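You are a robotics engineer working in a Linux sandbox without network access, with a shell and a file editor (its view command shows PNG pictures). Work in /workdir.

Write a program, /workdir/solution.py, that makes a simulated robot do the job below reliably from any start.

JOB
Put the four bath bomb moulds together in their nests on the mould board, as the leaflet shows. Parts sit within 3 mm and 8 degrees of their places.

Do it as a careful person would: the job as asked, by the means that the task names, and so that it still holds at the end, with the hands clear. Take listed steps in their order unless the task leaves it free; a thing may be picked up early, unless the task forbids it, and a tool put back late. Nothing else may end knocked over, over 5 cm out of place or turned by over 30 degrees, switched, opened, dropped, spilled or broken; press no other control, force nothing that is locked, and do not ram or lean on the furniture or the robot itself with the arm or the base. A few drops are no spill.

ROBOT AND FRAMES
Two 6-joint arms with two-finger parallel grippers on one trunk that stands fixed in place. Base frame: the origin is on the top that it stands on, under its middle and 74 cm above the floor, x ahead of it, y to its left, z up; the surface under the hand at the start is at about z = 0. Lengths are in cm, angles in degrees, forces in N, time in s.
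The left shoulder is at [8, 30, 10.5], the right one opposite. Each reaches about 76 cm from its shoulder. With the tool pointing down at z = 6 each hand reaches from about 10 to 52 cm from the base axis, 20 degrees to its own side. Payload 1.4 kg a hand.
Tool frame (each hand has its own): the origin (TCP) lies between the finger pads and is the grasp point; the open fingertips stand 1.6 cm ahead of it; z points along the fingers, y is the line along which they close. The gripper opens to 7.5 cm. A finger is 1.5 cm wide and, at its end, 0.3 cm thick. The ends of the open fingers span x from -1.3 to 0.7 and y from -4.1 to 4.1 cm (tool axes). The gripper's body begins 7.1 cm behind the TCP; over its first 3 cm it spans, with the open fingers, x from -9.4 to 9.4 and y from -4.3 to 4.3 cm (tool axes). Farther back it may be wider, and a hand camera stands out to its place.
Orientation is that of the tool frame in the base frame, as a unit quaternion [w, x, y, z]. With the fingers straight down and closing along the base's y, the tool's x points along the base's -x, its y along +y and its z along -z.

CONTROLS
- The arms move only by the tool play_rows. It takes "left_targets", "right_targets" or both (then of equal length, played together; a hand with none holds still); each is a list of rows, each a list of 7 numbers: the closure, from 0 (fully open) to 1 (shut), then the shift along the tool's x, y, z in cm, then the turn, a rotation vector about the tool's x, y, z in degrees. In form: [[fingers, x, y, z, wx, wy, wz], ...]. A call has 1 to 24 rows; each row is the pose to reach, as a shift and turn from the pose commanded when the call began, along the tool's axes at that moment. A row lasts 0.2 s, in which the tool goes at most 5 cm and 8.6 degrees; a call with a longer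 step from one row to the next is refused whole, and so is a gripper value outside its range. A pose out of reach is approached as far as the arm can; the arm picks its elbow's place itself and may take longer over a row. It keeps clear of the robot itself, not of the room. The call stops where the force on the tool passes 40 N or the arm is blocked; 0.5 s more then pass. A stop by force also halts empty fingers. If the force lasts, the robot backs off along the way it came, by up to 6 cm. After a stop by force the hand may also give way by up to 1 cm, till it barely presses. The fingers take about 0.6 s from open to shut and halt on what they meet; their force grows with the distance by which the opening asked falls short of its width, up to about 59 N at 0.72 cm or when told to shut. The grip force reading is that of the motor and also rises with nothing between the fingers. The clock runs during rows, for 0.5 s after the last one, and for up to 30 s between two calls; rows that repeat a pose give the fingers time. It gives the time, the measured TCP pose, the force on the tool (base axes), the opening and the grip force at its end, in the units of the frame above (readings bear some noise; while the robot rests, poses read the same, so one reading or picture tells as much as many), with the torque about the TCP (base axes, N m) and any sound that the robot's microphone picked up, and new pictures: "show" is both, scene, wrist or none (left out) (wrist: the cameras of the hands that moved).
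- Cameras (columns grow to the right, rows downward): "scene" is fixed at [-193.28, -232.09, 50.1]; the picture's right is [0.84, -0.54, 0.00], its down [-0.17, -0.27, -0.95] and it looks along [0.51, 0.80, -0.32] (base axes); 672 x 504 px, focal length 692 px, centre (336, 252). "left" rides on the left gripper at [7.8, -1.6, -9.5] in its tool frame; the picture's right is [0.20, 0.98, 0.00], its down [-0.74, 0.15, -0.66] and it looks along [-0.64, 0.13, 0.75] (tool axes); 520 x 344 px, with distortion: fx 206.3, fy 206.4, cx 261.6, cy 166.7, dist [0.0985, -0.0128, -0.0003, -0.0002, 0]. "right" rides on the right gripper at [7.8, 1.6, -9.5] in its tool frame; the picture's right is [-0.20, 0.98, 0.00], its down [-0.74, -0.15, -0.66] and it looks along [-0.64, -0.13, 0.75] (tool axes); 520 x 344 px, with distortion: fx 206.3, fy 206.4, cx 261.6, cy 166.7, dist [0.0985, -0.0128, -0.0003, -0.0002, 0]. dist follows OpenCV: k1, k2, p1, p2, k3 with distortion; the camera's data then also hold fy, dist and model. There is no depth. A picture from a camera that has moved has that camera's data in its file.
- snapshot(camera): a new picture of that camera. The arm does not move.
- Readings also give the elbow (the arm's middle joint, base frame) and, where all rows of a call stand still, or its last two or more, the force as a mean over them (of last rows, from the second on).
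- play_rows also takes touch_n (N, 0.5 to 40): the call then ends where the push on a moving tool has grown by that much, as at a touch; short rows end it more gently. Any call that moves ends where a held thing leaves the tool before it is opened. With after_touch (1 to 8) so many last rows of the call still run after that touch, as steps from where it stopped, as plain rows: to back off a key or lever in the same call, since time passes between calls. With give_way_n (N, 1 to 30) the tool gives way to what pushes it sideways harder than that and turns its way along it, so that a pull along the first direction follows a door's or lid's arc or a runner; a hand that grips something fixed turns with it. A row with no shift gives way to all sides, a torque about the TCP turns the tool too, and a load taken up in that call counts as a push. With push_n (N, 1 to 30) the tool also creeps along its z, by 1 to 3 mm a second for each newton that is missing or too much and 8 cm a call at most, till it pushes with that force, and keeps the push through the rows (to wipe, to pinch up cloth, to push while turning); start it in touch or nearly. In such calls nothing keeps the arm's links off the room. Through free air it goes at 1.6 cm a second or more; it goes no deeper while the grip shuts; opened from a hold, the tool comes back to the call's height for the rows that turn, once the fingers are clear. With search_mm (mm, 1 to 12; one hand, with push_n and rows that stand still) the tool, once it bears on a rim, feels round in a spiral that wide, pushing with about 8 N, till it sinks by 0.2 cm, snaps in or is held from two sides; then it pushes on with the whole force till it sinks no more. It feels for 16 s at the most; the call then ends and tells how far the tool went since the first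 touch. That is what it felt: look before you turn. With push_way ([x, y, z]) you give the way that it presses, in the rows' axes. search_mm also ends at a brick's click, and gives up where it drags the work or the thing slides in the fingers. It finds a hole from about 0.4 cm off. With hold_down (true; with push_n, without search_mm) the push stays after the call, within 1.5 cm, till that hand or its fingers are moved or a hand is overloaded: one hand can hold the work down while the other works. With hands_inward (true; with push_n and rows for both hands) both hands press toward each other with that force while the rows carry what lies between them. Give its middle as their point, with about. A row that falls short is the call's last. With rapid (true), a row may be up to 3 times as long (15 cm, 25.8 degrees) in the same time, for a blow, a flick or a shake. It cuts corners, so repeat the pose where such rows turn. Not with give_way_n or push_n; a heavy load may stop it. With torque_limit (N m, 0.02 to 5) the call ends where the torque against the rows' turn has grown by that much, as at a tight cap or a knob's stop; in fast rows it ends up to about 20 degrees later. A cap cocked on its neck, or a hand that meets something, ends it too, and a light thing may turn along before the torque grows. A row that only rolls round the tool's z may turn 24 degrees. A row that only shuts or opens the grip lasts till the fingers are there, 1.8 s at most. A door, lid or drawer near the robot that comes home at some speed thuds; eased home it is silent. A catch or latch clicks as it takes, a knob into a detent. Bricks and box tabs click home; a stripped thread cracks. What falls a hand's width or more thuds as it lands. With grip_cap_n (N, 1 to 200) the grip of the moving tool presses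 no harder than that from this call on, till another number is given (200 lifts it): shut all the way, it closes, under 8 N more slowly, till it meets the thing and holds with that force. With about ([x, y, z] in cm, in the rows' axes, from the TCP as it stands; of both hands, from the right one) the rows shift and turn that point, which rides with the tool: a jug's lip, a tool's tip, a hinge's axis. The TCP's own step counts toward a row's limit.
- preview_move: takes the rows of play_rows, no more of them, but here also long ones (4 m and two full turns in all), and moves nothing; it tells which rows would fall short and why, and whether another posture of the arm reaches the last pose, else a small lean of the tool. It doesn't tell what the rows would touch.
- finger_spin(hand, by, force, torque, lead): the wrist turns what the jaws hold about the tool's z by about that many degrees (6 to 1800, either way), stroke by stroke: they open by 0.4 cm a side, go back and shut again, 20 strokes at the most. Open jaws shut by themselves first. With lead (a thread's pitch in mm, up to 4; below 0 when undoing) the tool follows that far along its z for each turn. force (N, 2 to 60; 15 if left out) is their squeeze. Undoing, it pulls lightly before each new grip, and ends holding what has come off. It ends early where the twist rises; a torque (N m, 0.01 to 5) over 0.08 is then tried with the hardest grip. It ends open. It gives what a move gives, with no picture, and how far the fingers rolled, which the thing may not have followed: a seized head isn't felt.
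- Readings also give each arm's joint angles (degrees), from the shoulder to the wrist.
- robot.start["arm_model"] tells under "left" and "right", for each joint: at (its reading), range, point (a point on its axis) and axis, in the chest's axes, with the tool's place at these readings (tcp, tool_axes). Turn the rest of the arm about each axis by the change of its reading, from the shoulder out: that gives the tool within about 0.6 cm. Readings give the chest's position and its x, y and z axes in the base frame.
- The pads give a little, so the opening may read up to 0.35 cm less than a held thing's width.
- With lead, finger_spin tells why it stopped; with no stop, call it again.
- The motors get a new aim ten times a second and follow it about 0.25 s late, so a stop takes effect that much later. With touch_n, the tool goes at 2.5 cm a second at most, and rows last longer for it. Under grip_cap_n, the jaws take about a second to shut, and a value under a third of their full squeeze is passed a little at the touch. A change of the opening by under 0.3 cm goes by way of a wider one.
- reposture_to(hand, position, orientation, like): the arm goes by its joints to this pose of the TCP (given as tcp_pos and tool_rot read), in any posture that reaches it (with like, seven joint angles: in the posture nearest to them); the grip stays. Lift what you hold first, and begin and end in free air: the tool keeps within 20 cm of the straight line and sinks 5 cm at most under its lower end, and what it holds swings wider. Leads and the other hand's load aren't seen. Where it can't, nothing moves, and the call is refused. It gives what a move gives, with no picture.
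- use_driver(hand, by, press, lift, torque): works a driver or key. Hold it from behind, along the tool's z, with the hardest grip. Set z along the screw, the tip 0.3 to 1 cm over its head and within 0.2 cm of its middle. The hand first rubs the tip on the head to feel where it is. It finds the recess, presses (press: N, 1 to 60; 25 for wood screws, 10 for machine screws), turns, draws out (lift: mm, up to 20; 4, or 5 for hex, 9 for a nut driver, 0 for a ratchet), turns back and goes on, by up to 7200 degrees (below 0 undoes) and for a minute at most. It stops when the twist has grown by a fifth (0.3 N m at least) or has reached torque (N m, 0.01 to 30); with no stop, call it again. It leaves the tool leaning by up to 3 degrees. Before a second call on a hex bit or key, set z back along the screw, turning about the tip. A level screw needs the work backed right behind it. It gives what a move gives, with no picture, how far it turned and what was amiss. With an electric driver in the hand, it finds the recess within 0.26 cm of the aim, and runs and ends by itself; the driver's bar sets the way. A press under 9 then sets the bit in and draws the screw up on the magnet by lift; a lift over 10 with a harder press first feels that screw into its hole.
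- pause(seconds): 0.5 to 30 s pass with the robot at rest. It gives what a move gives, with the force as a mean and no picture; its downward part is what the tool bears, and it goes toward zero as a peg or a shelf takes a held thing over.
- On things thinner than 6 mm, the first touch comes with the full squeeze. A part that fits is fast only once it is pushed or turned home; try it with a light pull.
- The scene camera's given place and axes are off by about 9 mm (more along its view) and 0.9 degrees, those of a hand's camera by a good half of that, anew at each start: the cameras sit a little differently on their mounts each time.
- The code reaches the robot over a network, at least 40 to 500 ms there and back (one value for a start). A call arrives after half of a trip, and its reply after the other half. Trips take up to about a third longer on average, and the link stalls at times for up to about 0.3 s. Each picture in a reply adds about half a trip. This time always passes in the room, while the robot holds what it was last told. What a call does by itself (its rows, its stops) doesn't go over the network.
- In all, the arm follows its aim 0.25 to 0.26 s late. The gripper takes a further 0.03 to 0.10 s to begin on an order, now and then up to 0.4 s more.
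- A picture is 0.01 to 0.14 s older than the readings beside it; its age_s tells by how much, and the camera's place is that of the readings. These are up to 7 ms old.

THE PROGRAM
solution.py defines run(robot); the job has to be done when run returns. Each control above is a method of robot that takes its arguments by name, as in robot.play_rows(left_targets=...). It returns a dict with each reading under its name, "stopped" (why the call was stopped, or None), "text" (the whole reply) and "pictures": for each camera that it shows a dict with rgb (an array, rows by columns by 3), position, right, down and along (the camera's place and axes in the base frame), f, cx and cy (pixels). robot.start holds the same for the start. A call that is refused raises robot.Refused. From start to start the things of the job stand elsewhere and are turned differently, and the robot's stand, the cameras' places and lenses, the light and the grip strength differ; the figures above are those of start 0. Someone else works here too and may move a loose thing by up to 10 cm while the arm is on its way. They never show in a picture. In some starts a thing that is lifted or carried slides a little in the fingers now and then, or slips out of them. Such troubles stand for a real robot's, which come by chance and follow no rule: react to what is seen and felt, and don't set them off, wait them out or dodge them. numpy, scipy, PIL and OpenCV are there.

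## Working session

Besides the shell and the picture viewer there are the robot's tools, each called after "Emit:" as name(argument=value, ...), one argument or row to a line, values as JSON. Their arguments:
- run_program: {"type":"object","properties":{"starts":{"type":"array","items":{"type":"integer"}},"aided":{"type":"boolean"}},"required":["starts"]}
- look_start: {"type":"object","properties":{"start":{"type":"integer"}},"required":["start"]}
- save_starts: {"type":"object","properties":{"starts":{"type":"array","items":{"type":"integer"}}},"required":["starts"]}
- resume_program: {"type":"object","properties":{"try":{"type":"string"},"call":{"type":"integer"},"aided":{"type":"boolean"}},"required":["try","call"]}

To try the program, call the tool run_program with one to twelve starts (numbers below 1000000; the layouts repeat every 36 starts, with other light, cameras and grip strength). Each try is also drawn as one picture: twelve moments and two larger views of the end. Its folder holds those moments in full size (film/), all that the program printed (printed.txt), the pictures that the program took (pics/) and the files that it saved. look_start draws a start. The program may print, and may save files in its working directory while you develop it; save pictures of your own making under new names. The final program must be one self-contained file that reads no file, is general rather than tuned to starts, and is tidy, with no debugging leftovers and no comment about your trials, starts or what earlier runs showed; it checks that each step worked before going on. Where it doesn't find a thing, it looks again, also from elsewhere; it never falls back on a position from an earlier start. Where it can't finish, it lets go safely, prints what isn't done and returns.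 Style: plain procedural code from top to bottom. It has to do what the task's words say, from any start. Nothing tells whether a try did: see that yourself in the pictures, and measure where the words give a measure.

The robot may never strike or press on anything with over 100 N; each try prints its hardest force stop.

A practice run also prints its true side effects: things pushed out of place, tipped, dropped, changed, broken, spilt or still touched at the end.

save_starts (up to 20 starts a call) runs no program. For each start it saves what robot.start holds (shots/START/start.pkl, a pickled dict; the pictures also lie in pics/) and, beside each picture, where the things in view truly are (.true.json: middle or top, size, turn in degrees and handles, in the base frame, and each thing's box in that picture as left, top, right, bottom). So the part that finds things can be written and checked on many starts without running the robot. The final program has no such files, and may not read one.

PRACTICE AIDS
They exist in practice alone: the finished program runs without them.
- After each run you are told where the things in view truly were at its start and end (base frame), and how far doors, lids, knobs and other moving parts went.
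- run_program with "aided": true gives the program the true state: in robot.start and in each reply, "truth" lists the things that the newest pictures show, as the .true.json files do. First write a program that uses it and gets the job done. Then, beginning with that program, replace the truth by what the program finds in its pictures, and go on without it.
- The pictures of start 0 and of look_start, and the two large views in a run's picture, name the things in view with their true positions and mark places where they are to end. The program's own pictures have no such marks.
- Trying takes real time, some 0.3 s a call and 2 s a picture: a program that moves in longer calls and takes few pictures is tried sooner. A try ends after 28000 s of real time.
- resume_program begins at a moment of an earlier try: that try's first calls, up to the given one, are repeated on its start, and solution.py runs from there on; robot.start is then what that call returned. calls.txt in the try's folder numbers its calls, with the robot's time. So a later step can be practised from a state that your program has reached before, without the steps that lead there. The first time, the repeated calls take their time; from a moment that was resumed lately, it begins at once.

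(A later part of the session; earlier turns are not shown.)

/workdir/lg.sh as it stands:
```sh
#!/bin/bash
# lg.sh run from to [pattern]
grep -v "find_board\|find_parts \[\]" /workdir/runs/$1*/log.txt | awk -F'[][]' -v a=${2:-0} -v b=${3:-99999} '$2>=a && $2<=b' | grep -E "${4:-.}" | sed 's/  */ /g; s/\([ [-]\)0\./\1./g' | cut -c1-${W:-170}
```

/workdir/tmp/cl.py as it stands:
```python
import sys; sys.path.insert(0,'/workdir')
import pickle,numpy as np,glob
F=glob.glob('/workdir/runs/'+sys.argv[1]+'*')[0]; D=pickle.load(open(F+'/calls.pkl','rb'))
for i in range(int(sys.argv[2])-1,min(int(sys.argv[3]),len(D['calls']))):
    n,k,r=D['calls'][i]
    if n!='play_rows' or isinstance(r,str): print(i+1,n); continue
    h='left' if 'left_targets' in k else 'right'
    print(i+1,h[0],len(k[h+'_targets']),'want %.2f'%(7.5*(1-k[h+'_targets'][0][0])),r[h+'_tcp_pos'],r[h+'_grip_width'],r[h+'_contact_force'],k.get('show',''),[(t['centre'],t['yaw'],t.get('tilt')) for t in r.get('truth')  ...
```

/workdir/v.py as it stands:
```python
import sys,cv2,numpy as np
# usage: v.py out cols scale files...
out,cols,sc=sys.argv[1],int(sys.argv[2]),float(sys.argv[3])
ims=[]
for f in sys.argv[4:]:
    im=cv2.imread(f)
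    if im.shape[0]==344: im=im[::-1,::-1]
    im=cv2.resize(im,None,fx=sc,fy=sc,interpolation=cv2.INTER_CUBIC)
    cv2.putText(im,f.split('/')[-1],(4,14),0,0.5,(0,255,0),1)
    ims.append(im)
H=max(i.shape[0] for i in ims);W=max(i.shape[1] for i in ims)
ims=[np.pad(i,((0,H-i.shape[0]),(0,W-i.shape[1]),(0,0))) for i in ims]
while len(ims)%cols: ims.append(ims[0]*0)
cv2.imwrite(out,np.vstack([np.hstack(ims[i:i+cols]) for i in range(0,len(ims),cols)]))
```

```bash
cd /workdir && W=220 ./lg.sh 029_start119 100 290 | head -150
```

```text
[100] GUARD [14 15 16] 17
[101] GUARD [13 14 15] 16
[102] GUARD [13 14 15] 16
[103] GUARD [12 13 14 15] 16
[104] GUARD [22 23] 24
[105] GUARD [21 22 23] 24
[106] GUARD [15] 16
[107] GUARD [22 23] 24
[108] GUARD [21 22 23] 24
[113] PLAN star base left cost 4.17 slack 0 polar [-78.75 53.62 2.41 -33.22 40.74 1.47] theta 42 direct True
[114] find_parts [('stab', array([ 15.91, -23.8 , .28]), 'err [-.15 .16 .28 1.95]')] s0 stab 55/72 | s0 stab 55/63
[117] obs err [-.18 .18 .28 2.38] s1 stab 48/70
[124] load star base w 4.53 s3 stab 60/73 | s3 stab 62/70
[127] obs err [-.47 -.76 .39 1.39] rel [ .11 -.51 4.39 .36 -.61] s11 board 236/99 stab 68/63
[128] carry h 1.72 miss [ . -.05 .02] F [-.3, .1, .5] 
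[129] obs err [-.53 -.83 .39 1.08] rel [-.05 -.08 1.79 .48 .08] s4 board 278/96 stab 71/59
[130] carry h .83 miss [ .02 -.04 .03] F [.4, 2.1, -.3] 
[131] obs err [-.52 -.97 .41 1.28] rel [-.14 .08 .81 .41 .28] s18 board 253/96 stab 72/61
[132] carry h .85 miss [.01 .02 .05] F [.3, .6, -.3] 
[133] obs err [-.63 -.95 .43 1.05] rel [-.05 -. .83 .29 .05] s1 board 249/96 stab 72/61
[134] carry h .69 miss [.03 .14 .74] F [-1.5, 2.2, 4.3] push
[135] carry h .68 miss [.04 .12 .98] F [-2.3, 2.7, 6.2] push
[138] carry h .78 miss [ .07 .1 -.02] F [.4, 1.0, 1.2] 
[139] obs err [-.6 -1.01 .36 1.02] rel [-.12 .04 .76 .37 .02] s6 board 248/95 stab 73/56
[142] carry h .79 miss [-.01 .08 -.01] F [.3, .9, .7] 
[143] obs err [-.59 -1.13 .36 -.51] rel [-.1 -.08 .76 .95 -1.51] s5 board 249/95 stab 73/53 | s3 board 248/95 stab 74/62
[146] carry h .78 miss [-.06 .08 -.02] F [.4, -.1, 1.1] 
[147] obs err [-.62 -1.25 .43 -1.19] rel [-.13 -.2 .83 .14 -.19] s3 board 254/94 stab 75/70
[148] carry h .68 miss [ .34 -.45 .73] F [.4, .9, 1.9] push
[149] carry h .69 miss [ .52 -.63 .98] F [-.6, .3, 1.7] push
[152] carry h .91 miss [ .05 -.32 .11] F [-.3, .4, -.6] 
[153] obs err [-.68 -1.25 .4 -1.26] rel [ .31 -.1 .9 .75 -.26] s7 board 247/93 stab 75/57
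[156] carry h .89 miss [-. -.06 .09] F [-.3, .0, -.5] 
[157] obs err [-.64 -1.25 .4 -.38] rel [ .05 -.2 .9 .1 -.38] s7 board 247/94 stab 76/57
[160] carry h .86 miss [-.04 -.05 .06] F [-.2, .8, .6] 
[161] obs err [-.64 -1.34 .39 -1.17] rel [ .06 -.19 .89 .1 -.17] s10 board 247/93 stab 76/61
[162] carry h .81 miss [ .17 -.34 .86] F [-1.5, .7, 2.1] push
[163] carry h .74 miss [ .27 -.45 1.04] F [-1.3, 1.7, 3.4] push
[165] carry h .80 miss [ .02 -.01 -. ] F [-.4, .6, .0] 
[166] obs err [-.68 -1.33 .4 -1.09] rel [ .01 .12 .8 .23 -.09] s4 board 238/95 stab 76/56
[167] carry h .69 miss [ .27 -.16 .74] F [-.7, -.4, 3.6] push
[168] carry h .65 miss [ .35 -.17 .95] F [-1.3, .7, 3.3] push
[171] carry h .81 miss [ .07 -.07 .01] F [-.1, .4, -.2] 
[172] obs err [-.65 -1.42 .39 -1.2 ] rel [-.05 .13 .79 .21 -.2 ] s0 board 236/94 stab 76/59
[173] carry h .70 miss [ .17 -.2 .75] F [-.1, .8, 3.9] push
[174] carry h .69 miss [ .23 -.24 .99] F [-.5, .7, 2.6] push
[177] carry h .77 miss [ .02 .09 -.03] F [-.7, .1, -.1] 
[178] obs err [-.66 -1.47 .4 -.87] rel [-.07 -.02 .8 .27 .13] s11 board 239/95 stab 76/60
[181] carry h .80 miss [-.03 .01 -. ] F [-.9, -.4, 1.4] 
[182] obs err [-.64 -1.43 .49 -1.03] rel [ .05 -.08 .79 .18 -.03] s4 board 240/95 stab 75/62
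[183] carry h .72 miss [ .28 -.26 .77] F [.3, .7, 2.2] push
[184] carry h .68 miss [ .4 -.39 .98] F [-.9, 2.8, 3.4] push
[184] TROUBLE Trouble('the star base does not go in') 4 ['assemble', 'advance', 'insert', 'lower_past']
[188] obs err [-.68 -1.47 .49 -.36] rel [-.09 -.42 3.59 1.03 -.36] s4 board 243/95 stab 74/68
[189] carry h 1.64 miss [-.01 -.09 -.06] F [1.1, -.6, .7] 
[190] obs err [-.72 -1.43 .4 -.01] rel [ .17 -.08 1.7 .36 -.01] s5 board 261/96 stab 74/64
[192] carry h .83 miss [ .04 -.02 .03] F [-1.3, -.1, -.2] 
[193] obs err [-.71 -1.43 .42 -1.05] rel [-.02 .02 .82 .2 -.05] s0 board 239/94 stab 74/66
[194] carry h .76 miss [ .3 -.3 .81] F [-.5, 1.0, 4.0] push
[195] carry h .73 miss [ .46 -.43 1.03] F [.3, -1.0, 3.6] push
[196] carry h .86 miss [-.05 .04 .06] F [.4, .4, .0] 
[197] obs err [-.64 -1.51 .43 -.63] rel [-.14 .04 .83 .52 .37] s14 board 239/93 stab 75/60
[198] carry h .84 miss [-.05 .03 .04] F [.3, -1.5, -.8] 
[199] obs err [-.68 -1.48 .42 -.92] rel [-.09 -.03 .82 .34 .08] s4 board 241/94 stab 75/64
[200] carry h .72 miss [ .29 -.21 .76] F [-.6, 1.2, 2.9] push
[201] carry h .69 miss [ .27 -.33 .99] F [-.7, -1.3, 2.6] push
[203] carry h .80 miss [ .05 -.01 -. ] F [.5, -.3, .2] 
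[204] obs err [-.77 -1.44 .42 -.94] rel [ .03 -.09 .82 .2 .06] s10 board 239/94 stab 75/60
[205] carry h .71 miss [ .32 -.37 .76] F [.2, -.3, 2.5] push
[206] carry h .70 miss [ .37 -.42 1. ] F [-.7, .3, 2.9] push
[209] carry h .79 miss [-.03 -.01 -.01] F [.4, 1.6, .0] 
[210] obs err [-.74 -1.44 .42 -.24] rel [ .05 .01 .82 .25 -.24] s3 board 238/95 stab 75/64
[211] carry h .75 miss [ .27 -.22 .8 ] F [-.4, -.1, 3.4] push
[212] carry h .72 miss [ .33 -.34 1.01] F [-1.4, 2.0, 2.2] push
[215] carry h .84 miss [.02 .02 .04] F [-.1, .0, .9] 
[216] obs err [-.8 -1.5 .43 -1.13] rel [-.1 .05 .83 .33 -.13] s4 board 238/94 stab 75/62
[217] carry h .73 miss [ .3 -.28 .78] F [-.9, -.2, 2.3] push
[218] carry h .71 miss [ .28 -.38 1.01] F [-1.3, 2.2, 3.5] push
[219] carry h .82 miss [-.03 -.04 .02] F [-.2, .8, -1.0] 
[220] obs err [-.75 -1.44 .42 -.83] rel [.04 .01 .82 .04 .17] s19 board 240/93 stab 75/65
[223] carry h .83 miss [ .07 -.03 .03] F [.1, -1.1, -.1] 
[224] obs err [-.76 -1.46 .4 -.9 ] rel [ .13 -.01 .8 .08 .1 ] s2 board 236/93 stab 75/65
[225] carry h .71 miss [ .32 -.24 .76] F [.5, .0, 3.0] push
[226] carry h .68 miss [ .45 -.25 .98] F [-1.4, 1.2, 3.0] push
[226] TROUBLE Trouble('the star base does not go in') 4 ['assemble', 'advance', 'insert', 'lower_past']
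[230] obs err [-.79 -1.43 .39 -.54] rel [-. -.38 3.99 .99 -.54] s7 board 219/97 stab 75/73
[231] carry h 1.78 miss [-.02 -.07 .08] F [.4, -.3, .5] 
[232] obs err [-.75 -1.47 .4 -.87] rel [ .04 -.02 1.8 .13 .13] s2 board 266/96 stab 74/71
[234] carry h .82 miss [ .01 -.07 .02] F [.0, .8, .7] 
[235] obs err [-.72 -1.47 .42 -.89] rel [-.02 .08 .82 .2 .11] s8 board 242/94 stab 75/65
[236] carry h .71 miss [ .31 -.24 .76] F [-1.1, 1.1, 1.7] push
[237] carry h .69 miss [ .45 -.37 .99] F [-.9, .3, 1.9] push
[239] carry h .82 miss [ .06 -.03 .02] F [.4, -.9, -.1] 
[240] obs err [-.79 -1.5 .4 -.93] rel [.01 .05 .8 .08 .07] s1 board 240/94 stab 75/66
[241] carry h .72 miss [ .23 -.11 .77] F [-.8, .0, 2.1] push
[242] carry h .69 miss [ .2 -.26 .99] F [-.7, 1.0, 1.9] push
[244] carry h .79 miss [ .01 -.06 -.01] F [.7, .4, -.1] 
[245] obs err [-.8 -1.5 .41 -1.11] rel [-. -.05 .81 .13 -.11] s2 board 242/94 stab 75/68
[246] carry h .72 miss [ .33 -.23 .77] F [.4, .3, 2.5] push
[247] carry h .71 miss [ .31 -.27 1.01] F [-.9, .9, 3.8] push
[249] carry h .77 miss [ .03 -.05 -.03] F [-.8, -.1, 1.1] 
[250] obs err [-.75 -1.49 .39 -.95] rel [.15 .06 .79 .09 .05] s4 board 237/94 stab 75/62
[251] carry h .74 miss [ .22 -.3 .79] F [-.8, .6, 3.9] push
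[252] carry h .69 miss [ .33 -.33 .99] F [-.3, 1.0, 3.3] push
[255] carry h .81 miss [ .04 -.02 .01] F [-.2, -.6, .3] 
[256] obs err [-.76 -1.52 .39 -1.01] rel [-.06 .03 .79 .16 -.01] s8 board 241/94 stab 76/65
[257] carry h .70 miss [ .14 -.15 .75] F [.1, -1.0, 2.1] push
[258] carry h .68 miss [ .17 -.26 .97] F [-.6, .0, 3.2] push
[261] carry h .79 miss [ .01 .09 -.01] F [.0, .2, .2] 
[262] obs err [-.72 -1.57 .38 -1.29] rel [-.03 -.02 .78 .33 -.29] s8 board 242/93 stab 76/61
[263] carry h .77 miss [ .02 .05 -.03] F [-1.2, .8, .2] 
[264] obs err [-.79 -1.57 .38 -.78] rel [ .01 -.02 .78 .15 .22] s6 board 240/93 stab 76/64
[265] carry h .79 miss [-.06 -.01 -.01] F [.0, .6, 1.0] 
[266] obs err [-.77 -1.58 .38 -1.02] rel [ .12 -.13 .78 .15 -.02] s1 board 239/91 stab 76/63
[267] carry h .67 miss [ .27 -.33 .72] F [-.6, 1.5, 3.4] push
[268] carry h .64 miss [ .35 -.36 .94] F [-1.5, 1.1, 3.2] push
[268] TROUBLE Trouble('the star base does not go in') 4 ['assemble', 'advance', 'insert', 'lower_past']
[270] RELEASE 2.728927521320496 (array([ 27.94, -15.9 , .53]), 12, array([-64.15, 51.27, 2.18, -1.4 , 36.34, 2.3 ]))
[272] load star base w 4.53 s2 stab 76/31 | s6 stab 80/28 | s1 stab 67/67
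[273] carry h .57 miss [-.03 -.12 .06] F [.4, .3, .3] 
[275] carry h .02 miss [ .12 -.5 .7 ] F [1.1, -.5, 2.4] push
[280] PLAN star base left cost .54 slack 0 polar [-64.43 49.97 2.33 -1.57 21. . ] theta 21 direct True
[281] find_parts [('stab', array([ 29.26, -17.66, .16]), 'err [-.21 .36 -.24 . ]')] s1 stab 86/87 | s12 stab 86/88
[281] find_parts ['heap'] 
[283] PLAN star base left cost .39 slack 0 polar [-64.04 52.14 2.59 -1.13 21.03 .01] theta 21 direct True
[284] find_parts [('stab', array([ 29.26, -17.8 , .27]), 'err [-.21 .22 -.13 .09]')] s0 stab 86/87 | s1 stab 86/89
[284] find_parts ['heap'] 
[286] obs err [-.2 .23 -.11 .08] s0 stab 86/87
```

```bash
cd /workdir && cat src/c_move.py
```

```text
# ---------------------------------------------------------------- keeping clear

def arm_balls(arm, q, opening):
    """Balls that cover the hand and, after those, the arm: centres, radii and how many are the hand's."""
    (shoulder, elbow, wrist, centre), T = arm_points(arm, q)
    body = np.vstack([BODY_BALLS, (*arm.mount[:3, 3], 2.0)])
    pitch = q[..., 1:4].sum(-1)
    motor = vector(-np.cos(pitch) * np.cos(q[..., 0]), -np.cos(pitch) * np.sin(q[..., 0]), np.sin(pitch))
    links = [centre, centre + 3 * motor, centre + 6.5 * motor, wrist, (2 * wrist + elbow) / 3,
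             (wrist + 2 * elbow) / 3, elbow, (elbow + shoulder) / 2]
    points = [apply(T, on_fingers(FINGER_POINTS, opening)), apply(T, body[:, :3]), np.stack(links, -2)]
    radii = np.r_[np.zeros(2 * len(FINGER_POINTS)), body[:, 3], 3.3, 3.3, 3.3, 3.8, 3.8, 3.8, 5, 4.5]
    return np.concatenate(points, -2), radii, len(radii) - len(links)


def posts_of(S, name):
    """Upright cylinders that cover a part: x, y, radius, top."""
    T, height = where(S, name), HEIGHT[kind_of(name)]
    if tilt_of(T) > 0.2 or name in S.lost:
        x, y, z = centre_of(S, name)
        return [(x, y, 3.8, z + 3)]
    x, y, z = T[:3, 3]
    if kind_of(name) == "plunger":
        return [(x, y, 2.5, z + 1.6), (x, y, 1.35, z + height)]
    return [(x, y, 2.5 if kind_of(name) == "base" else 2.9, z + height)]


def posts_but(S, skip):
    """The cylinders of all parts that are neither held nor skipped."""
    return [post for name, thing in S.things.items() if name != "board" and name not in skip
            and thing.on not in HANDS for post in posts_of(S, name)]


def post_gaps(points, posts):
    x, y, radius, top = np.reshape(posts, (-1, 4)).T
    out = np.hypot(points[..., :1] - x, points[..., 1:2] - y) - radius
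    up = points[..., 2:] - top
    gaps = np.hypot(np.maximum(out, 0), np.maximum(up, 0)) + np.minimum(np.maximum(out, up), 0)
    return gaps.min(-1, initial=99)


def hull_gaps(points, corners):
    planes = ConvexHull(corners).equations
    return (points @ planes[:, :3].T + planes[:, 3]).max(-1)


def load_points(S, arm):
    """Points round the bottom and the top of the held part, and as far down as it may droop, in the tool frame."""
    kind = kind_of(arm.held)
    rings = [np.c_[polygon(2.8, 10), np.zeros(10)],
             np.c_[polygon(1.3 if kind == "plunger" else 2.8, 6), np.full(6, HEIGHT[kind])]]
    points = apply(own_pose(S, arm.held), np.vstack(rings))
    return np.vstack([points, points + (0, 0, arm.droop)])


def body_gaps(S, arm, points, on_hand):
    """How far points of an arm are from the mast and the feet of the arms."""
    posts = [(-0.5, 0, 3.5, 99), (-0.9, 0, 7, 4.6), (*S.arms[HANDS[arm.hand == "left"]].base[:2], 8, 16)]
    own = post_gaps(points, [(*arm.base[:2], 6, 15)]) + 99 * (np.arange(points.shape[-2]) >= on_hand)
    return np.minimum(post_gaps(points, posts), own)


def clearance(S, arm, q, opening, skip=(), load=None, other_parked=True):
    """The room left, beyond a safe margin, at these true joint angles; and the lowest point's height."""
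    points, radii, on_hand = arm_balls(arm, q, opening)
    floor = np.full(len(radii), 1.0)
    floor[[0, 1, len(FINGER_POINTS), len(FINGER_POINTS) + 1]] = -1.0
    if load is not None:
        points = np.concatenate([apply(forward(arm, q), load), points], -2)
        radii, floor = np.r_[np.zeros(len(load)), radii], np.r_[np.full(len(load), -1.0), floor]
        on_hand += len(load)
    other = S.arms[HANDS[arm.hand == "left"]]
    gaps = [points[..., 2] - floor, (body_gaps(S, arm, points, on_hand) + radii + 1.2) / 2,
            post_gaps(points, posts_but(S, skip)) - 0.5]
    if "board" not in skip:
        gaps.append(hull_gaps(points, apply(where(S, "board"), box_corners((-9, -9, -5), (9, 9, RIM_TOP)))) - 0.2)
    gaps += [(hull_gaps(points, apply(S.leaflet, corners)) + radii) / 2 - 0.15 for corners in leaflet_boxes()]
    gaps.append(S.leaflet[0, 3] + 22 - points[..., 0])
    other_q = inverse(other, from_polar(other, home_of(other))) if other_parked else other.q
    centres, sizes, _ = arm_balls(other, other_q, other.opening)
    for centre, size in zip(centres[-15:], sizes[-15:]):
        gaps.append(length(points - centre) - size - 4)
    return (np.min(gaps, 0) - radii).min(-1) + S.slack, (points[..., 2] - radii).min(-1)


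def joint_room(q):
    return np.minimum(q - JOINT_LOW, JOINT_HIGH - q).min(-1)


def pose_costs(S, arm, T, opening, skip=()):
    """How awkward tool poses are; infinite where out of reach or too near to anything."""
    q = inverse(arm, T)
    room = joint_room(q - S.state[arm.slot][:6]) - rad(1)
    costs, ok = np.full(room.shape, np.inf), room > 0
    if ok.any():
        gap = clearance(S, arm, q[ok], np.broadcast_to(opening, ok.shape)[ok], skip)[0]
        costs[ok] = np.where(gap > 0, 3 * np.exp(-np.maximum(gap, 0) / 0.55) + 1.5 * np.exp(-room[ok] / rad(4))
                             + 0.05 * q[ok][:, 5] ** 2 + 0.3 * q[ok][:, 4] ** 2, np.inf)
    return costs


# ---------------------------------------------------------------- moving

def to_polar(arm, T):
    """A tool pose about the arm's axis: bearing, radius, height, yaw, lean, bank and outward tilt."""
    x, y, _ = T[:3, 3] - arm.base
    bearing = np.arctan2(y, x)
    yaw, pitch, bank = Rotation.from_matrix(turn(2, -bearing) @ T[:3, :3] @ DOWN).as_euler("ZYX")
    return np.array([bearing, np.hypot(x, y), T[2, 3], yaw, -pitch, bank, 0])


def from_polar(arm, polar):
    bearing, radius, z, yaw, lean, bank, tilt = np.moveaxis(np.asarray(polar, float), -1, 0)
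    R = turn(2, bearing) @ turn(1, -tilt) @ turn(2, yaw) @ turn(1, -lean) @ turn(0, bank) @ DOWN
    return pose(R, vector(arm.base[0] + radius * np.cos(bearing), arm.base[1] + radius * np.sin(bearing), z))


def polar_gap(a, b):
    return length((b - a) * [(a[1] + b[1]) / 2, 1, 1, 12, 15, 15, 15])


def path_through(arm, corners):
    legs = [np.linspace(a, b, int(polar_gap(a, b) / 1.5) + 2)[1:] for a, b in zip(corners, corners[1:])]
    return from_polar(arm, np.vstack([corners[:1]] + legs))


def rows_for(arm, poses):
    steps = twist(inv(forward(arm, arm.aim)) @ poses)
    for before, turned in zip(steps[:, 3:], steps[1:, 3:]):
        if length(turned - before) > np.pi:
            turned *= 1 - 2 * np.pi / length(turned)
    rows = np.c_[np.full(len(steps), arm.closure), steps[:, :3], np.degrees(steps[:, 3:])]
    return {arm.hand + "_targets": rows.tolist()}


def kept_from(S, arm, q):
    """Which of these joint commands the robot's own guard would cut short. It is asked only near its body."""
    q = q[np.linspace(0, len(q) - 1, min(len(q), 24)).round().astype(int)]
    points, radii, on_hand = arm_balls(arm, q, arm.opening)
    short = None
    if (body_gaps(S, arm, points, on_hand) - radii).min() < 3:
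        with suppress(S.robot.Refused):
            preview = S.robot.preview_move(**rows_for(arm, forward(arm, q)))
            short = re.search(r"fall short: row ([\d, ]+)", preview["text"])
    return np.isin(np.arange(1, len(q) + 1), list(map(int, re.findall(r"\d+", short[1]))) if short else [])


def clear_paths(S, arm, goal, opening):
    """Paths to a goal that keep clear: first the shortest that are high enough to pass over any part."""
    a, b = to_polar(arm, tool_now(S, arm)), to_polar(arm, goal)
    load = load_points(S, arm) if arm.held else None
    random, routes, others = np.random.default_rng(0), [[a, b]], []
    for k in range(500):
        height, radius, tilt = random.uniform((8, 18, -0.3), (20, 55, 0.4))
        vias = np.array([a, b])
        vias[:, 1] = np.clip(vias[:, 1], min(radius, 22), radius)
        vias[:, 2] = np.maximum(vias[:, 2], height)
        vias[:, 6] = max(tilt, 0) * (k % 3 > 0)
        if k % 2:
            vias += random.normal(0, (0.15, 3, 1.5, 0.2, 0.1, 0, 0), (2, 7))
        routes.append([a, *vias, b])
    for route in sorted(routes, key=lambda route: sum(map(polar_gap, route, route[1:]))):
        path = path_through(arm, route)
        q = inverse(arm, path)
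        room = joint_room(q - S.state[arm.slot][:6])
        if room.min() < min(room[0], room[-1], rad(2)) - 0.005:
            continue
        gap, lowest = clearance(S, arm, q, opening, load=load, other_parked=False)
        way = np.r_[0, np.cumsum(length(np.diff(path[:, :3, 3], axis=0)))]
        spare = gap - np.minimum(1.2, np.minimum(gap[0] + 0.15 * way, gap[-1] + 0.15 * (way[-1] - way)))
        aside = [length(path[:, :2, 3] - path[end, :2, 3]) for end in (0, -1)]
        above = lowest - np.minimum(7, np.minimum(lowest[0] + 0.6 * aside[0], lowest[-1] + 0.6 * aside[1]))
        if spare.min() > -0.2 and above.min() > -1:
            yield path
        elif spare.min() > -0.2 or gap.min() > min(gap[0], gap[-1], 0) - 0.1:
            others.append((min(spare.min(), -0.2) + 0.1 * min(above.min(), 0), path))
    yield from (path for _, path in sorted(others, key=lambda other: -other[0]))


def plan_path(S, arm, goal, opening, onward=()):
    """A clear path to a goal that the robot's guard lets the arm follow, and go on from to further poses."""
    for _, path in zip(range(12), clear_paths(S, arm, goal, opening)):
        short = kept_from(S, arm, joints_for(S, arm, np.array([*path[1:], *onward])) + arm.sag)
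        if not short.any():
            return path
        if short[-1]:
            break
    raise NoWay("there is no clear way for the %s arm" % arm.hand)


def play(S, arm, poses, **options):
    """Play commanded poses as rows. A stop is trouble."""
    try:
        reply = S.robot.play_rows(**rows_for(arm, poses), **options)
    except S.robot.Refused as refusal:
        raise Trouble("a move was refused: %s" % refusal)
    take_readings(arm, reply)
    arm.aim = inverse(arm, poses[-1])
    if reply["stopped"] or "out of reach" in reply["text"]:
        arm.aim, arm.in_step = arm.q, False
        raise Trouble("the %s arm stopped: %s" % (arm.hand, reply["stopped"] or "it fell short"))
    return reply


def get_in_step(S, arm):
    """Go to a pose given outright, so that the commanded pose is known again."""
    T = raised(forward(arm, arm.aim), 0.3)
    x, y, z, w = Rotation.from_matrix(T[:3, :3]).as_quat()
    try:
        take_readings(arm, S.robot.reposture_to(hand=arm.hand, position=T[:3, 3].tolist(), orientation=[w, x, y, z]))
    except S.robot.Refused:
        return
    arm.aim, arm.in_step = inverse(arm, T), True


def stand(S, arm, **options):
    return play(S, arm, forward(arm, arm.aim)[None], **options)


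def look(S, arm):
    return make_view(arm, stand(S, arm, show="wrist")["pictures"][arm.hand])


def set_opening(S, arm, opening):
    arm.closure = float(np.clip(1 - opening / FULL_OPENING, 0, 1))
    stand(S, arm, grip_cap_n=GRIP_FORCE)


def drag(motion):
    """How far the command has to lead the joints against their friction in this motion."""
    return FRICTION * np.tanh(motion / rad(0.15))


def note_sag(arm, motion, trust):
    """What the joints trail their command by, beyond friction, is sag under their load."""
    arm.sag = np.clip(arm.sag + trust * (arm.aim - arm.q - drag(motion) - arm.sag), -rad(2), rad(2))


def follow(S, arm, path):
    """Run along true tool poses, starting and ending each call gently."""
    q = np.clip(joints_for(S, arm, path) + arm.sag, JOINT_LOW, JOINT_HIGH)
    q += (arm.aim - q[0]) * np.linspace(1, 0, len(q))[:, None]
    steps = twist(inv(forward(arm, q[:-1])) @ forward(arm, q[1:]))
    effort = np.r_[0, np.cumsum(np.maximum(length(steps[:, :3]) / 2.6, length(steps[:, 3:]) / rad(5.2)) + 1e-6)]
    marks = np.linspace(0, effort[-1], int(effort[-1] / 21) + 2)
    for start, end in zip(marks, marks[1:]):
        s = np.linspace(0, 1, int(end - start) + 4)[1:]
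        at = start + (end - start) * s * s * (3 - 2 * s)
        play(S, arm, forward(arm, vector(*[np.interp(at, effort, angles) for angles in q.T])))
    note_sag(arm, q[-1] - q[-2], 0.8)


def swing_to(S, arm, polar):
    follow(S, arm, path_through(arm, [to_polar(arm, tool_now(S, arm)), np.array(polar, float)]))


def home_of(arm):
    return np.array([rad(55) * np.sign(arm.base[1]), 22, 19, 0, rad(20), 0, 0])


def park(S, arm):
    if polar_gap(to_polar(arm, tool_now(S, arm)), home_of(arm)) > 5:
        follow(S, arm, plan_path(S, arm, from_polar(arm, home_of(arm)), arm.opening))


def travel(S, arm, goal, opening=None, onward=()):
    """Take an arm to a pose, with the other arm out of its way. The fingers narrow before, and widen after."""
    park(S, S.arms[HANDS[arm.hand == "left"]])
    fade_wobble(S, arm, joints_for(S, arm, goal))
    opening = opening or arm.opening
    path = plan_path(S, arm, goal, min(opening, arm.opening), onward)
    if opening < arm.opening - 0.1:
        set_opening(S, arm, opening)
    follow(S, arm, path)
    if not arm.in_step:
        get_in_step(S, arm)
    if opening > arm.opening + 0.1 and not arm.held:
        set_opening(S, arm, opening)


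def creep(S, arm, goal, tolerance, tries, point=np.eye(4), free=True):
    """Bring a point that rides with the tool straight to a pose close by, making up for sag and friction."""
    wanted = joints_for(S, arm, goal @ inv(point))
    if joint_room(wanted) < -rad(2):
        raise Trouble("the %s arm is at the end of its reach" % arm.hand)
    for _ in range(tries):
        q, start, end = arm.q, forward(arm, arm.q), forward(arm, wanted)
        step = twist(inv(start) @ end)
        if max(length(((end - start) @ point)[:3, 3] * (1, 1, 0.5)), 4 * length(step[3:])) < tolerance:
            break
        count = min(21, int(max(length(step[:3]) / 0.7, length(step[3:]) / rad(3))) + 1)
        path = inverse(arm, start @ nudge(np.minimum(np.arange(count + 2) / count, 1)[:, None] * step))
        path = np.clip(path + arm.sag + drag(wanted - q), JOINT_LOW, JOINT_HIGH)[count == 1:]
        if count > 1 and kept_from(S, arm, path).any():
            raise Trouble("the %s arm would come too near the robot's body" % arm.hand)
        play(S, arm, forward(arm, path))
        note_sag(arm, arm.q - q, 0.4 * free)


def raised(T, height):
    return pose(t=vector(0, 0, height)) @ T


# ---------------------------------------------------------------- looking round

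def sweep(S, arm, bearings, lean):
    """Pictures from a ring so near to the arm's own axis that nothing on the table reaches it."""
    for bearing in bearings:
        swing_to(S, arm, (rad(bearing) * np.sign(arm.base[1]), 22, 19, 0, rad(lean), 0, 0))
        S.views.append(look(S, arm))
    swing_to(S, arm, home_of(arm))


def survey(S):
    """Find the board and the leaflet, and with them the errors of both arms and their cameras."""
    for arm in S.arms.values():
        swing_to(S, arm, np.r_[to_polar(arm, tool_now(S, arm))[0], home_of(arm)[1:]])
        get_in_step(S, arm)
        swing_to(S, arm, home_of(arm))
    for bearings, lean in (((45, 15, -15, -45, -70), 15), ((30, 0, -30, -58), 28), ((30, 0, -30, -58), 10)):
        for arm in S.arms.values():
            sweep(S, arm, bearings, lean)
            views = [view for view in S.views if view.arm is arm]
            if len(views) == len(bearings):
                fit_mount(arm, views)
                for view in views:
                    view.free = ~gripper_mask(arm, view.opening)
        if sum(find_board(S, view) for view in S.views) and find_leaflet(S):
            return
        S.things = {}
    raise Trouble("the board or the leaflet is not to be seen")


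def viewpoints(S, arm, spots):
    """Clear poses to look from, and how well each shows each spot."""
    grid = np.meshgrid(rad(np.arange(-100, 101, 20)), (20, 28, 36, 44), (13, 18), rad([-95, -50, 0, 50, 95]),
                       rad([-15, 5, 25]), 0, 0)
    poses = from_polar(arm, np.reshape(grid, (7, -1)).T)
    poses = poses[pose_costs(S, arm, poses, FULL_OPENING) < 0.7]
    cameras = poses @ arm.mount
    seen = apply(inv(cameras), spots)
    uv = pixels(arm.lens, seen)
    room = cv2.distanceTransform(np.pad(~gripper_mask(arm, FULL_OPENING), 1).astype(np.uint8), cv2.DIST_L2, 3)
    whole = (seen[..., 2] > 1) & (sample(room, uv) > 3.5 * arm.lens.focal[0] / np.maximum(seen[..., 2], 1))
    steep = (cameras[:, 2:3, 3] - spots[:, 2]) / length(seen)
    return poses, whole * np.clip((55 - length(seen)) / 25, 0, 1) * np.clip((steep - 0.25) / 0.3, 0, 1)


def search(S, spots, interest, found, most):
    """Look from one place after another, at what is of most interest, until found(view) says so."""
    options = {hand: viewpoints(S, arm, spots) for hand, arm in S.arms.items()}
    interest = np.array(interest, float)
    for _ in range(most):
        gains = {}
        for hand, (poses, shows) in options.items():
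            far = length(twist(inv(tool_now(S, S.arms[hand])) @ poses) * [1, 1, 1, 10, 10, 10])
            gains[hand] = shows @ interest / (1 + far / 150)
        hand = max(gains, key=lambda hand: gains[hand].max(initial=0))
        if gains[hand].max(initial=0) == 0:
            break
        k, (poses, shows) = gains[hand].argmax(), options[hand]
        interest *= 1 - 0.85 * shows[k]
        shows[length(twist(inv(poses[k]) @ poses) * [1, 1, 1, 10, 10, 10]) < 9] = 0
        try:
            travel(S, S.arms[hand], poses[k], None if S.arms[hand].held else FULL_OPENING)
        except Trouble:
            continue
        S.views.append(look(S, S.arms[hand]))
        if found(S.views[-1]):
            return True
    return False


def table_spots(S):
    """A grid over the part of the table that belongs to the job."""
    x, y = np.reshape(np.meshgrid(np.arange(-40, 18, 3), np.arange(-54, 49, 3)), (2, -1))
    spots = apply(S.leaflet, vector(x, y, 2.0))
    outside = np.min([hull_gaps(spots, apply(S.leaflet, corners)) for corners in leaflet_boxes()], 0) > 1
    feet = [(0, 0, 6, 9)] + [(*arm.base[:2], 6, 9) for arm in S.arms.values()]
    return spots[outside & (post_gaps(spots, feet) > 0)]


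def examine(S, name, spot, guesses):
    """Look at a spot from several sides. Tells whether a part is there, in a pose guessed or in any other."""
    options = [(arm, *viewpoints(S, arm, spot[None])) for arm in S.arms.values()]
    arm, poses, shows = max(options, key=lambda option: option[2].sum() * (1 + (option[0] is S.views[-1].arm)))
    ways = (poses @ arm.mount)[:, :3, 3] - spot
    worth = shows[:, 0] * np.clip(22 / length(ways), 0, 1)
    ways /= length(ways)[:, None]
    views, blobs = [], []
    for _ in range(6):
        if len(views) == 4 or worth.max(initial=0) == 0:
            break
        k = worth.argmax()
        worth *= np.minimum(length(ways - ways[k]), 1)
        with suppress(Trouble):
            travel(S, arm, poses[k], FULL_OPENING)
            view = look(S, arm)
            if guesses and find_in_seat(S, view, name):
                return True
            blob = find_stray(S, view, name, spot)
            if blob is not None and length(blob.at - spot) < 9:
                blobs.append(blob)
            elif not guesses:
                worth *= 0.5 * bool(blobs)
                continue
            views.append(view)
    return len(views) > 1 and find_stance(S, name, views, blobs, guesses)


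def examine_mould(S, name):
    """Look whether a part that was last seen over one of the moulds has landed in or on it."""
    for family, at in NEST.items():
        tall = any(HEIGHT[kind_of(other)] > 4 for other in S.done if family_of(other) == family)
        spot = apply(where(S, "board"), [(*at, 7 if tall else 3)])[0]
        if name in S.things and length((centre_of(S, name) - spot)[:2]) < 4:
            return examine(S, name, spot, cocked_poses(S, name) if family == family_of(name) else [])
    return False


def search_parts(S):
    """Look for upright parts where the pictures so far showed the table least well."""
    spots = table_spots(S)
    interest = np.prod([1 - 0.7 * shown_in(S, view, spots) for view in S.views], 0)

    def found(view):
        find_parts(S, view, ORDER, 0.85)
        return all(name in S.things for name in ORDER)

    search(S, spots, interest, found, 12)


def failures_of(S, name):
    return sum(failed[0] == name for failed in S.failed)


def search_part(S, name):
    """Look for a part, however it lies: first about where it was last seen, then all over the table."""
    spots, examined = table_spots(S), []
    last = np.r_[where(S, name if name in S.things else "board")[:2, 3], 2]
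    interest = 1 + 60 * np.exp(-(length(spots - last) / 11) ** 2) * (name in S.things)
    if failures_of(S, name) > 1:
        S.astray.add(name)

    def found(view):
        if len(examined) > 1:
            S.astray.discard(name)
        if name in find_parts(S, view, ORDER, 0.85) or find_in_seat(S, view, name):
            return True
        blob = find_stray(S, view, name, last)
        if blob is None or blob.reach > 42 or length(spots - blob.at).min() > 7:
            return False
        if len(examined) > 5 or sum(length(blob.at - spot) < 6 for spot in examined) > 1:
            return False
        examined.append(blob.at)
        return examine(S, name, blob.at, [])

    if not (examine_mould(S, name) or search(S, spots, interest, found, 22)):
        raise Impasse("the %s is not to be seen" % name)
    S.lost.discard(name)


def search_board(S):
    """Look for the board about where it was last seen, then farther off."""
    spots = table_spots(S)
    interest = 0.02 + np.exp(-(length(spots - where(S, "board")[:3, 3]) / 13) ** 2)
    if not search(S, spots, interest, lambda view: find_board(S, view), 14):
        raise Impasse("the board is not to be seen")
    S.lost.discard("board")


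def shown_in(S, view, spots):
    seen = apply(inv(camera_pose(S, view)), spots)
    free = cv2.erode(view.free.astype(np.uint8), np.ones((41, 41)), borderValue=0)
    return (seen[:, 2] > 1) & (length(seen) < 42) & (sample(free, pixels(view.arm.lens, seen)[None])[0] > 0)


def study_board(S):
    """Look at the board from several sides with each arm, which shows the arms' errors."""
    spots = apply(where(S, "board"), [(*at, RIM_TOP) for at in NEST.values()])
    for arm in S.arms.values():
        poses, shows = viewpoints(S, arm, spots)
        q, visited = inverse(arm, poses), [view.q for view in S.views if view.arm is arm]
        for _ in range(3):
            novelty = np.min([length((q - other) * [2, 2, 2, 1.5, 1.5, 0.7]) for other in visited], 0)
            worth = np.minimum(novelty, 1.5) * np.maximum(shows.sum(1) - 2.2, 0)
            if worth.max(initial=0) > 0:
                visited.append(q[worth.argmax()])
                try:
                    travel(S, arm, poses[worth.argmax()])
                except Trouble:
                    continue
                S.views.append(look(S, arm))
                find_board(S, S.views[-1])
    find_leaflet(S)
```

```bash
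cd /workdir && export OMP_NUM_THREADS=1 OPENBLAS_NUM_THREADS=1 && cat tmp/v.py | head -60; python3 tmp/cl.py 029_start119 112 135 'star mould base' 'mould board' | cut -c1-260
```

```text
# v.py run name box scale calls...
import sys; sys.path.insert(0,'/workdir')
import core as m, rp, numpy as np, glob, cv2
F=glob.glob('/workdir/runs/'+sys.argv[1]+'*')[0]; n=sys.argv[2]; box=int(sys.argv[3]); sc=int(sys.argv[4]); D=rp.run_of(F); ims=[]
a=sys.argv[5:]
ks=[k for k in sorted(D['shots']) if int(a[0].split('-')[0])<=k<=int(a[0].split('-')[1])] if '-' in a[0] else list(map(int,a))
for k in ks[:12]:
    S,v=rp.shot(m,F,k,'after'); im=rp.overlay(m,S,v,[n],sc,box if n in S.things else None,n).copy()
    cv2.putText(im,str(k),(5,20),0,.7,(255,0,0),2); ims.append(im)
rp.sheet(ims,min(len(ims),3))
112 l 22 want 6.98 [39.95, 14.41, 17.28] 6.99 [-1.2, 0.9, -0.6]  [([32.6, -0.9, 0.9], -90.0, 0), ([16.1, -24.1, 0.7], -166.0, 0)]
113 l 22 want 6.98 [16.52, -22.14, 7.05] 6.99 [-0.4, 2.2, -0.6]  [([32.6, -0.9, 0.9], -90.0, 0), ([16.1, -24.1, 0.7], -166.0, 0)]
114 l 1 want 6.98 [16.51, -22.14, 7.07] 6.99 [-0.4, 1.1, -0.3] wrist [([32.6, -0.9, 0.9], -90.0, 0), ([16.1, -24.1, 0.7], -166.0, 0)]
115 preview_move
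116 l 6 want 6.98 [15.98, -22.8, 5.01] 6.99 [0.7, 0.3, 0.5]  [([32.6, -0.9, 0.9], -90.0, 0), ([16.1, -24.1, 0.7], -166.0, 0)]
117 l 1 want 6.98 [15.98, -22.8, 5.01] 6.99 [0.1, 0.2, -0.3] wrist [([32.6, -0.9, 0.9], -90.0, 0), ([16.1, -24.1, 0.7], -166.0, 0)]
118 preview_move
119 l 5 want 6.98 [15.68, -23.55, 3.69] 6.99 [-0.1, 0.0, 0.2]  [([32.6, -0.9, 0.9], -90.0, 0), ([16.1, -24.1, 0.7], -166.0, 0)]
120 l 1 want 0.00 [15.66, -23.58, 3.52] 4.53 [0.0, -0.1, 0.2]  [([32.6, -0.9, 0.9], -90.0, 0), ([16.0, -24.1, 0.7], -165.0, 0)]
121 l 1 want 0.00 [15.66, -23.58, 3.5] 4.53 [-0.2, 0.4, -0.5]  [([32.6, -0.9, 0.9], -90.0, 0), ([16.0, -24.1, 0.7], -165.0, 0)]
122 preview_move
123 l 6 want 0.00 [15.71, -23.49, 5.96] 4.53 [0.2, -0.6, -0.2]  [([32.6, -0.9, 0.9], -90.0, 0), ([16.0, -24.1, 3.1], -165.0, 0)]
124 l 1 want 0.00 [15.71, -23.49, 5.97] 4.53 [1.2, -0.1, -1.4] wrist [([32.6, -0.9, 0.9], -90.0, 0), ([16.0, -24.1, 3.1], -165.0, 0)]
125 preview_move
126 l 20 want 0.00 [35.45, -5.58, 8.45] 4.53 [-0.3, -0.7, 0.2]  [([32.6, -0.9, 0.9], -90.0, 0), ([37.2, -5.8, 6.1], -92.0, 3)]
127 l 1 want 0.00 [35.45, -5.58, 8.45] 4.53 [0.4, -0.9, 0.1] wrist [([32.6, -0.9, 0.9], -90.0, 0), ([37.3, -5.8, 6.1], -92.0, 3)]
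128 l 6 want 0.00 [36.0, -5.55, 5.78] 4.53 [-0.3, 0.1, 0.5]  [([32.6, -0.9, 0.9], -90.0, 0), ([37.8, -5.7, 3.5], -91.0, 3)]
129 l 1 want 0.00 [35.99, -5.55, 5.77] 4.53 [0.1, 0.6, 0.1] wrist [([32.6, -0.9, 0.9], -90.0, 0), ([37.8, -5.7, 3.4], -91.0, 3)]
130 l 4 want 0.00 [36.07, -5.66, 4.81] 4.53 [0.4, 2.1, -0.3]  [([32.6, -0.9, 0.9], -90.0, 0), ([38.1, -5.6, 2.5], -91.0, 3)]
131 l 1 want 0.00 [36.06, -5.66, 4.79] 4.53 [-0.2, -0.1, 0.3] wrist [([32.6, -0.9, 0.9], -90.0, 0), ([38.1, -5.6, 2.5], -91.0, 3)]
132 l 2 want 0.00 [35.99, -5.77, 4.83] 4.53 [0.3, 0.6, -0.3]  [([32.6, -0.9, 0.9], -90.0, 0), ([38.0, -5.8, 2.5], -91.0, 3)]
133 l 1 want 0.00 [35.99, -5.77, 4.8] 4.53 [-0.4, 0.2, 0.3] wrist [([32.6, -0.9, 0.9], -90.0, 0), ([38.0, -5.8, 2.5], -91.0, 3)]
134 l 4 want 0.00 [36.02, -5.68, 4.66] 4.53 [-1.5, 2.2, 4.3]  [([32.6, -0.9, 0.9], -90.0, 0), ([38.0, -5.7, 2.4], -91.0, 3)]
135 l 4 want 0.00 [36.02, -5.7, 4.65] 4.53 [-2.3, 2.7, 6.2]  [([32.6, -0.9, 0.9], -90.0, 0), ([38.1, -5.7, 2.4], -91.0, 3)]
```

```bash
cd /workdir && export OMP_NUM_THREADS=1 OPENBLAS_NUM_THREADS=1 && rm -f tmp/m.png; python3 tmp/v.py 029_start119 'star base' 90 3 114 117 124 127 133 266
```

```text
(no output)
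```

View /workdir/tmp/m.png

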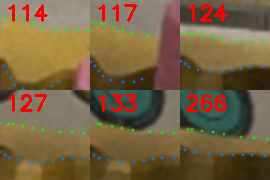

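```bash
cd /workdir && export OMP_NUM_THREADS=1 OPENBLAS_NUM_THREADS=1 && rm -f tmp/m.png; python3 tmp/v.py 029_start119 'star base' 440 3 114 117 124 127 133 266
```

```text
(no output)
```

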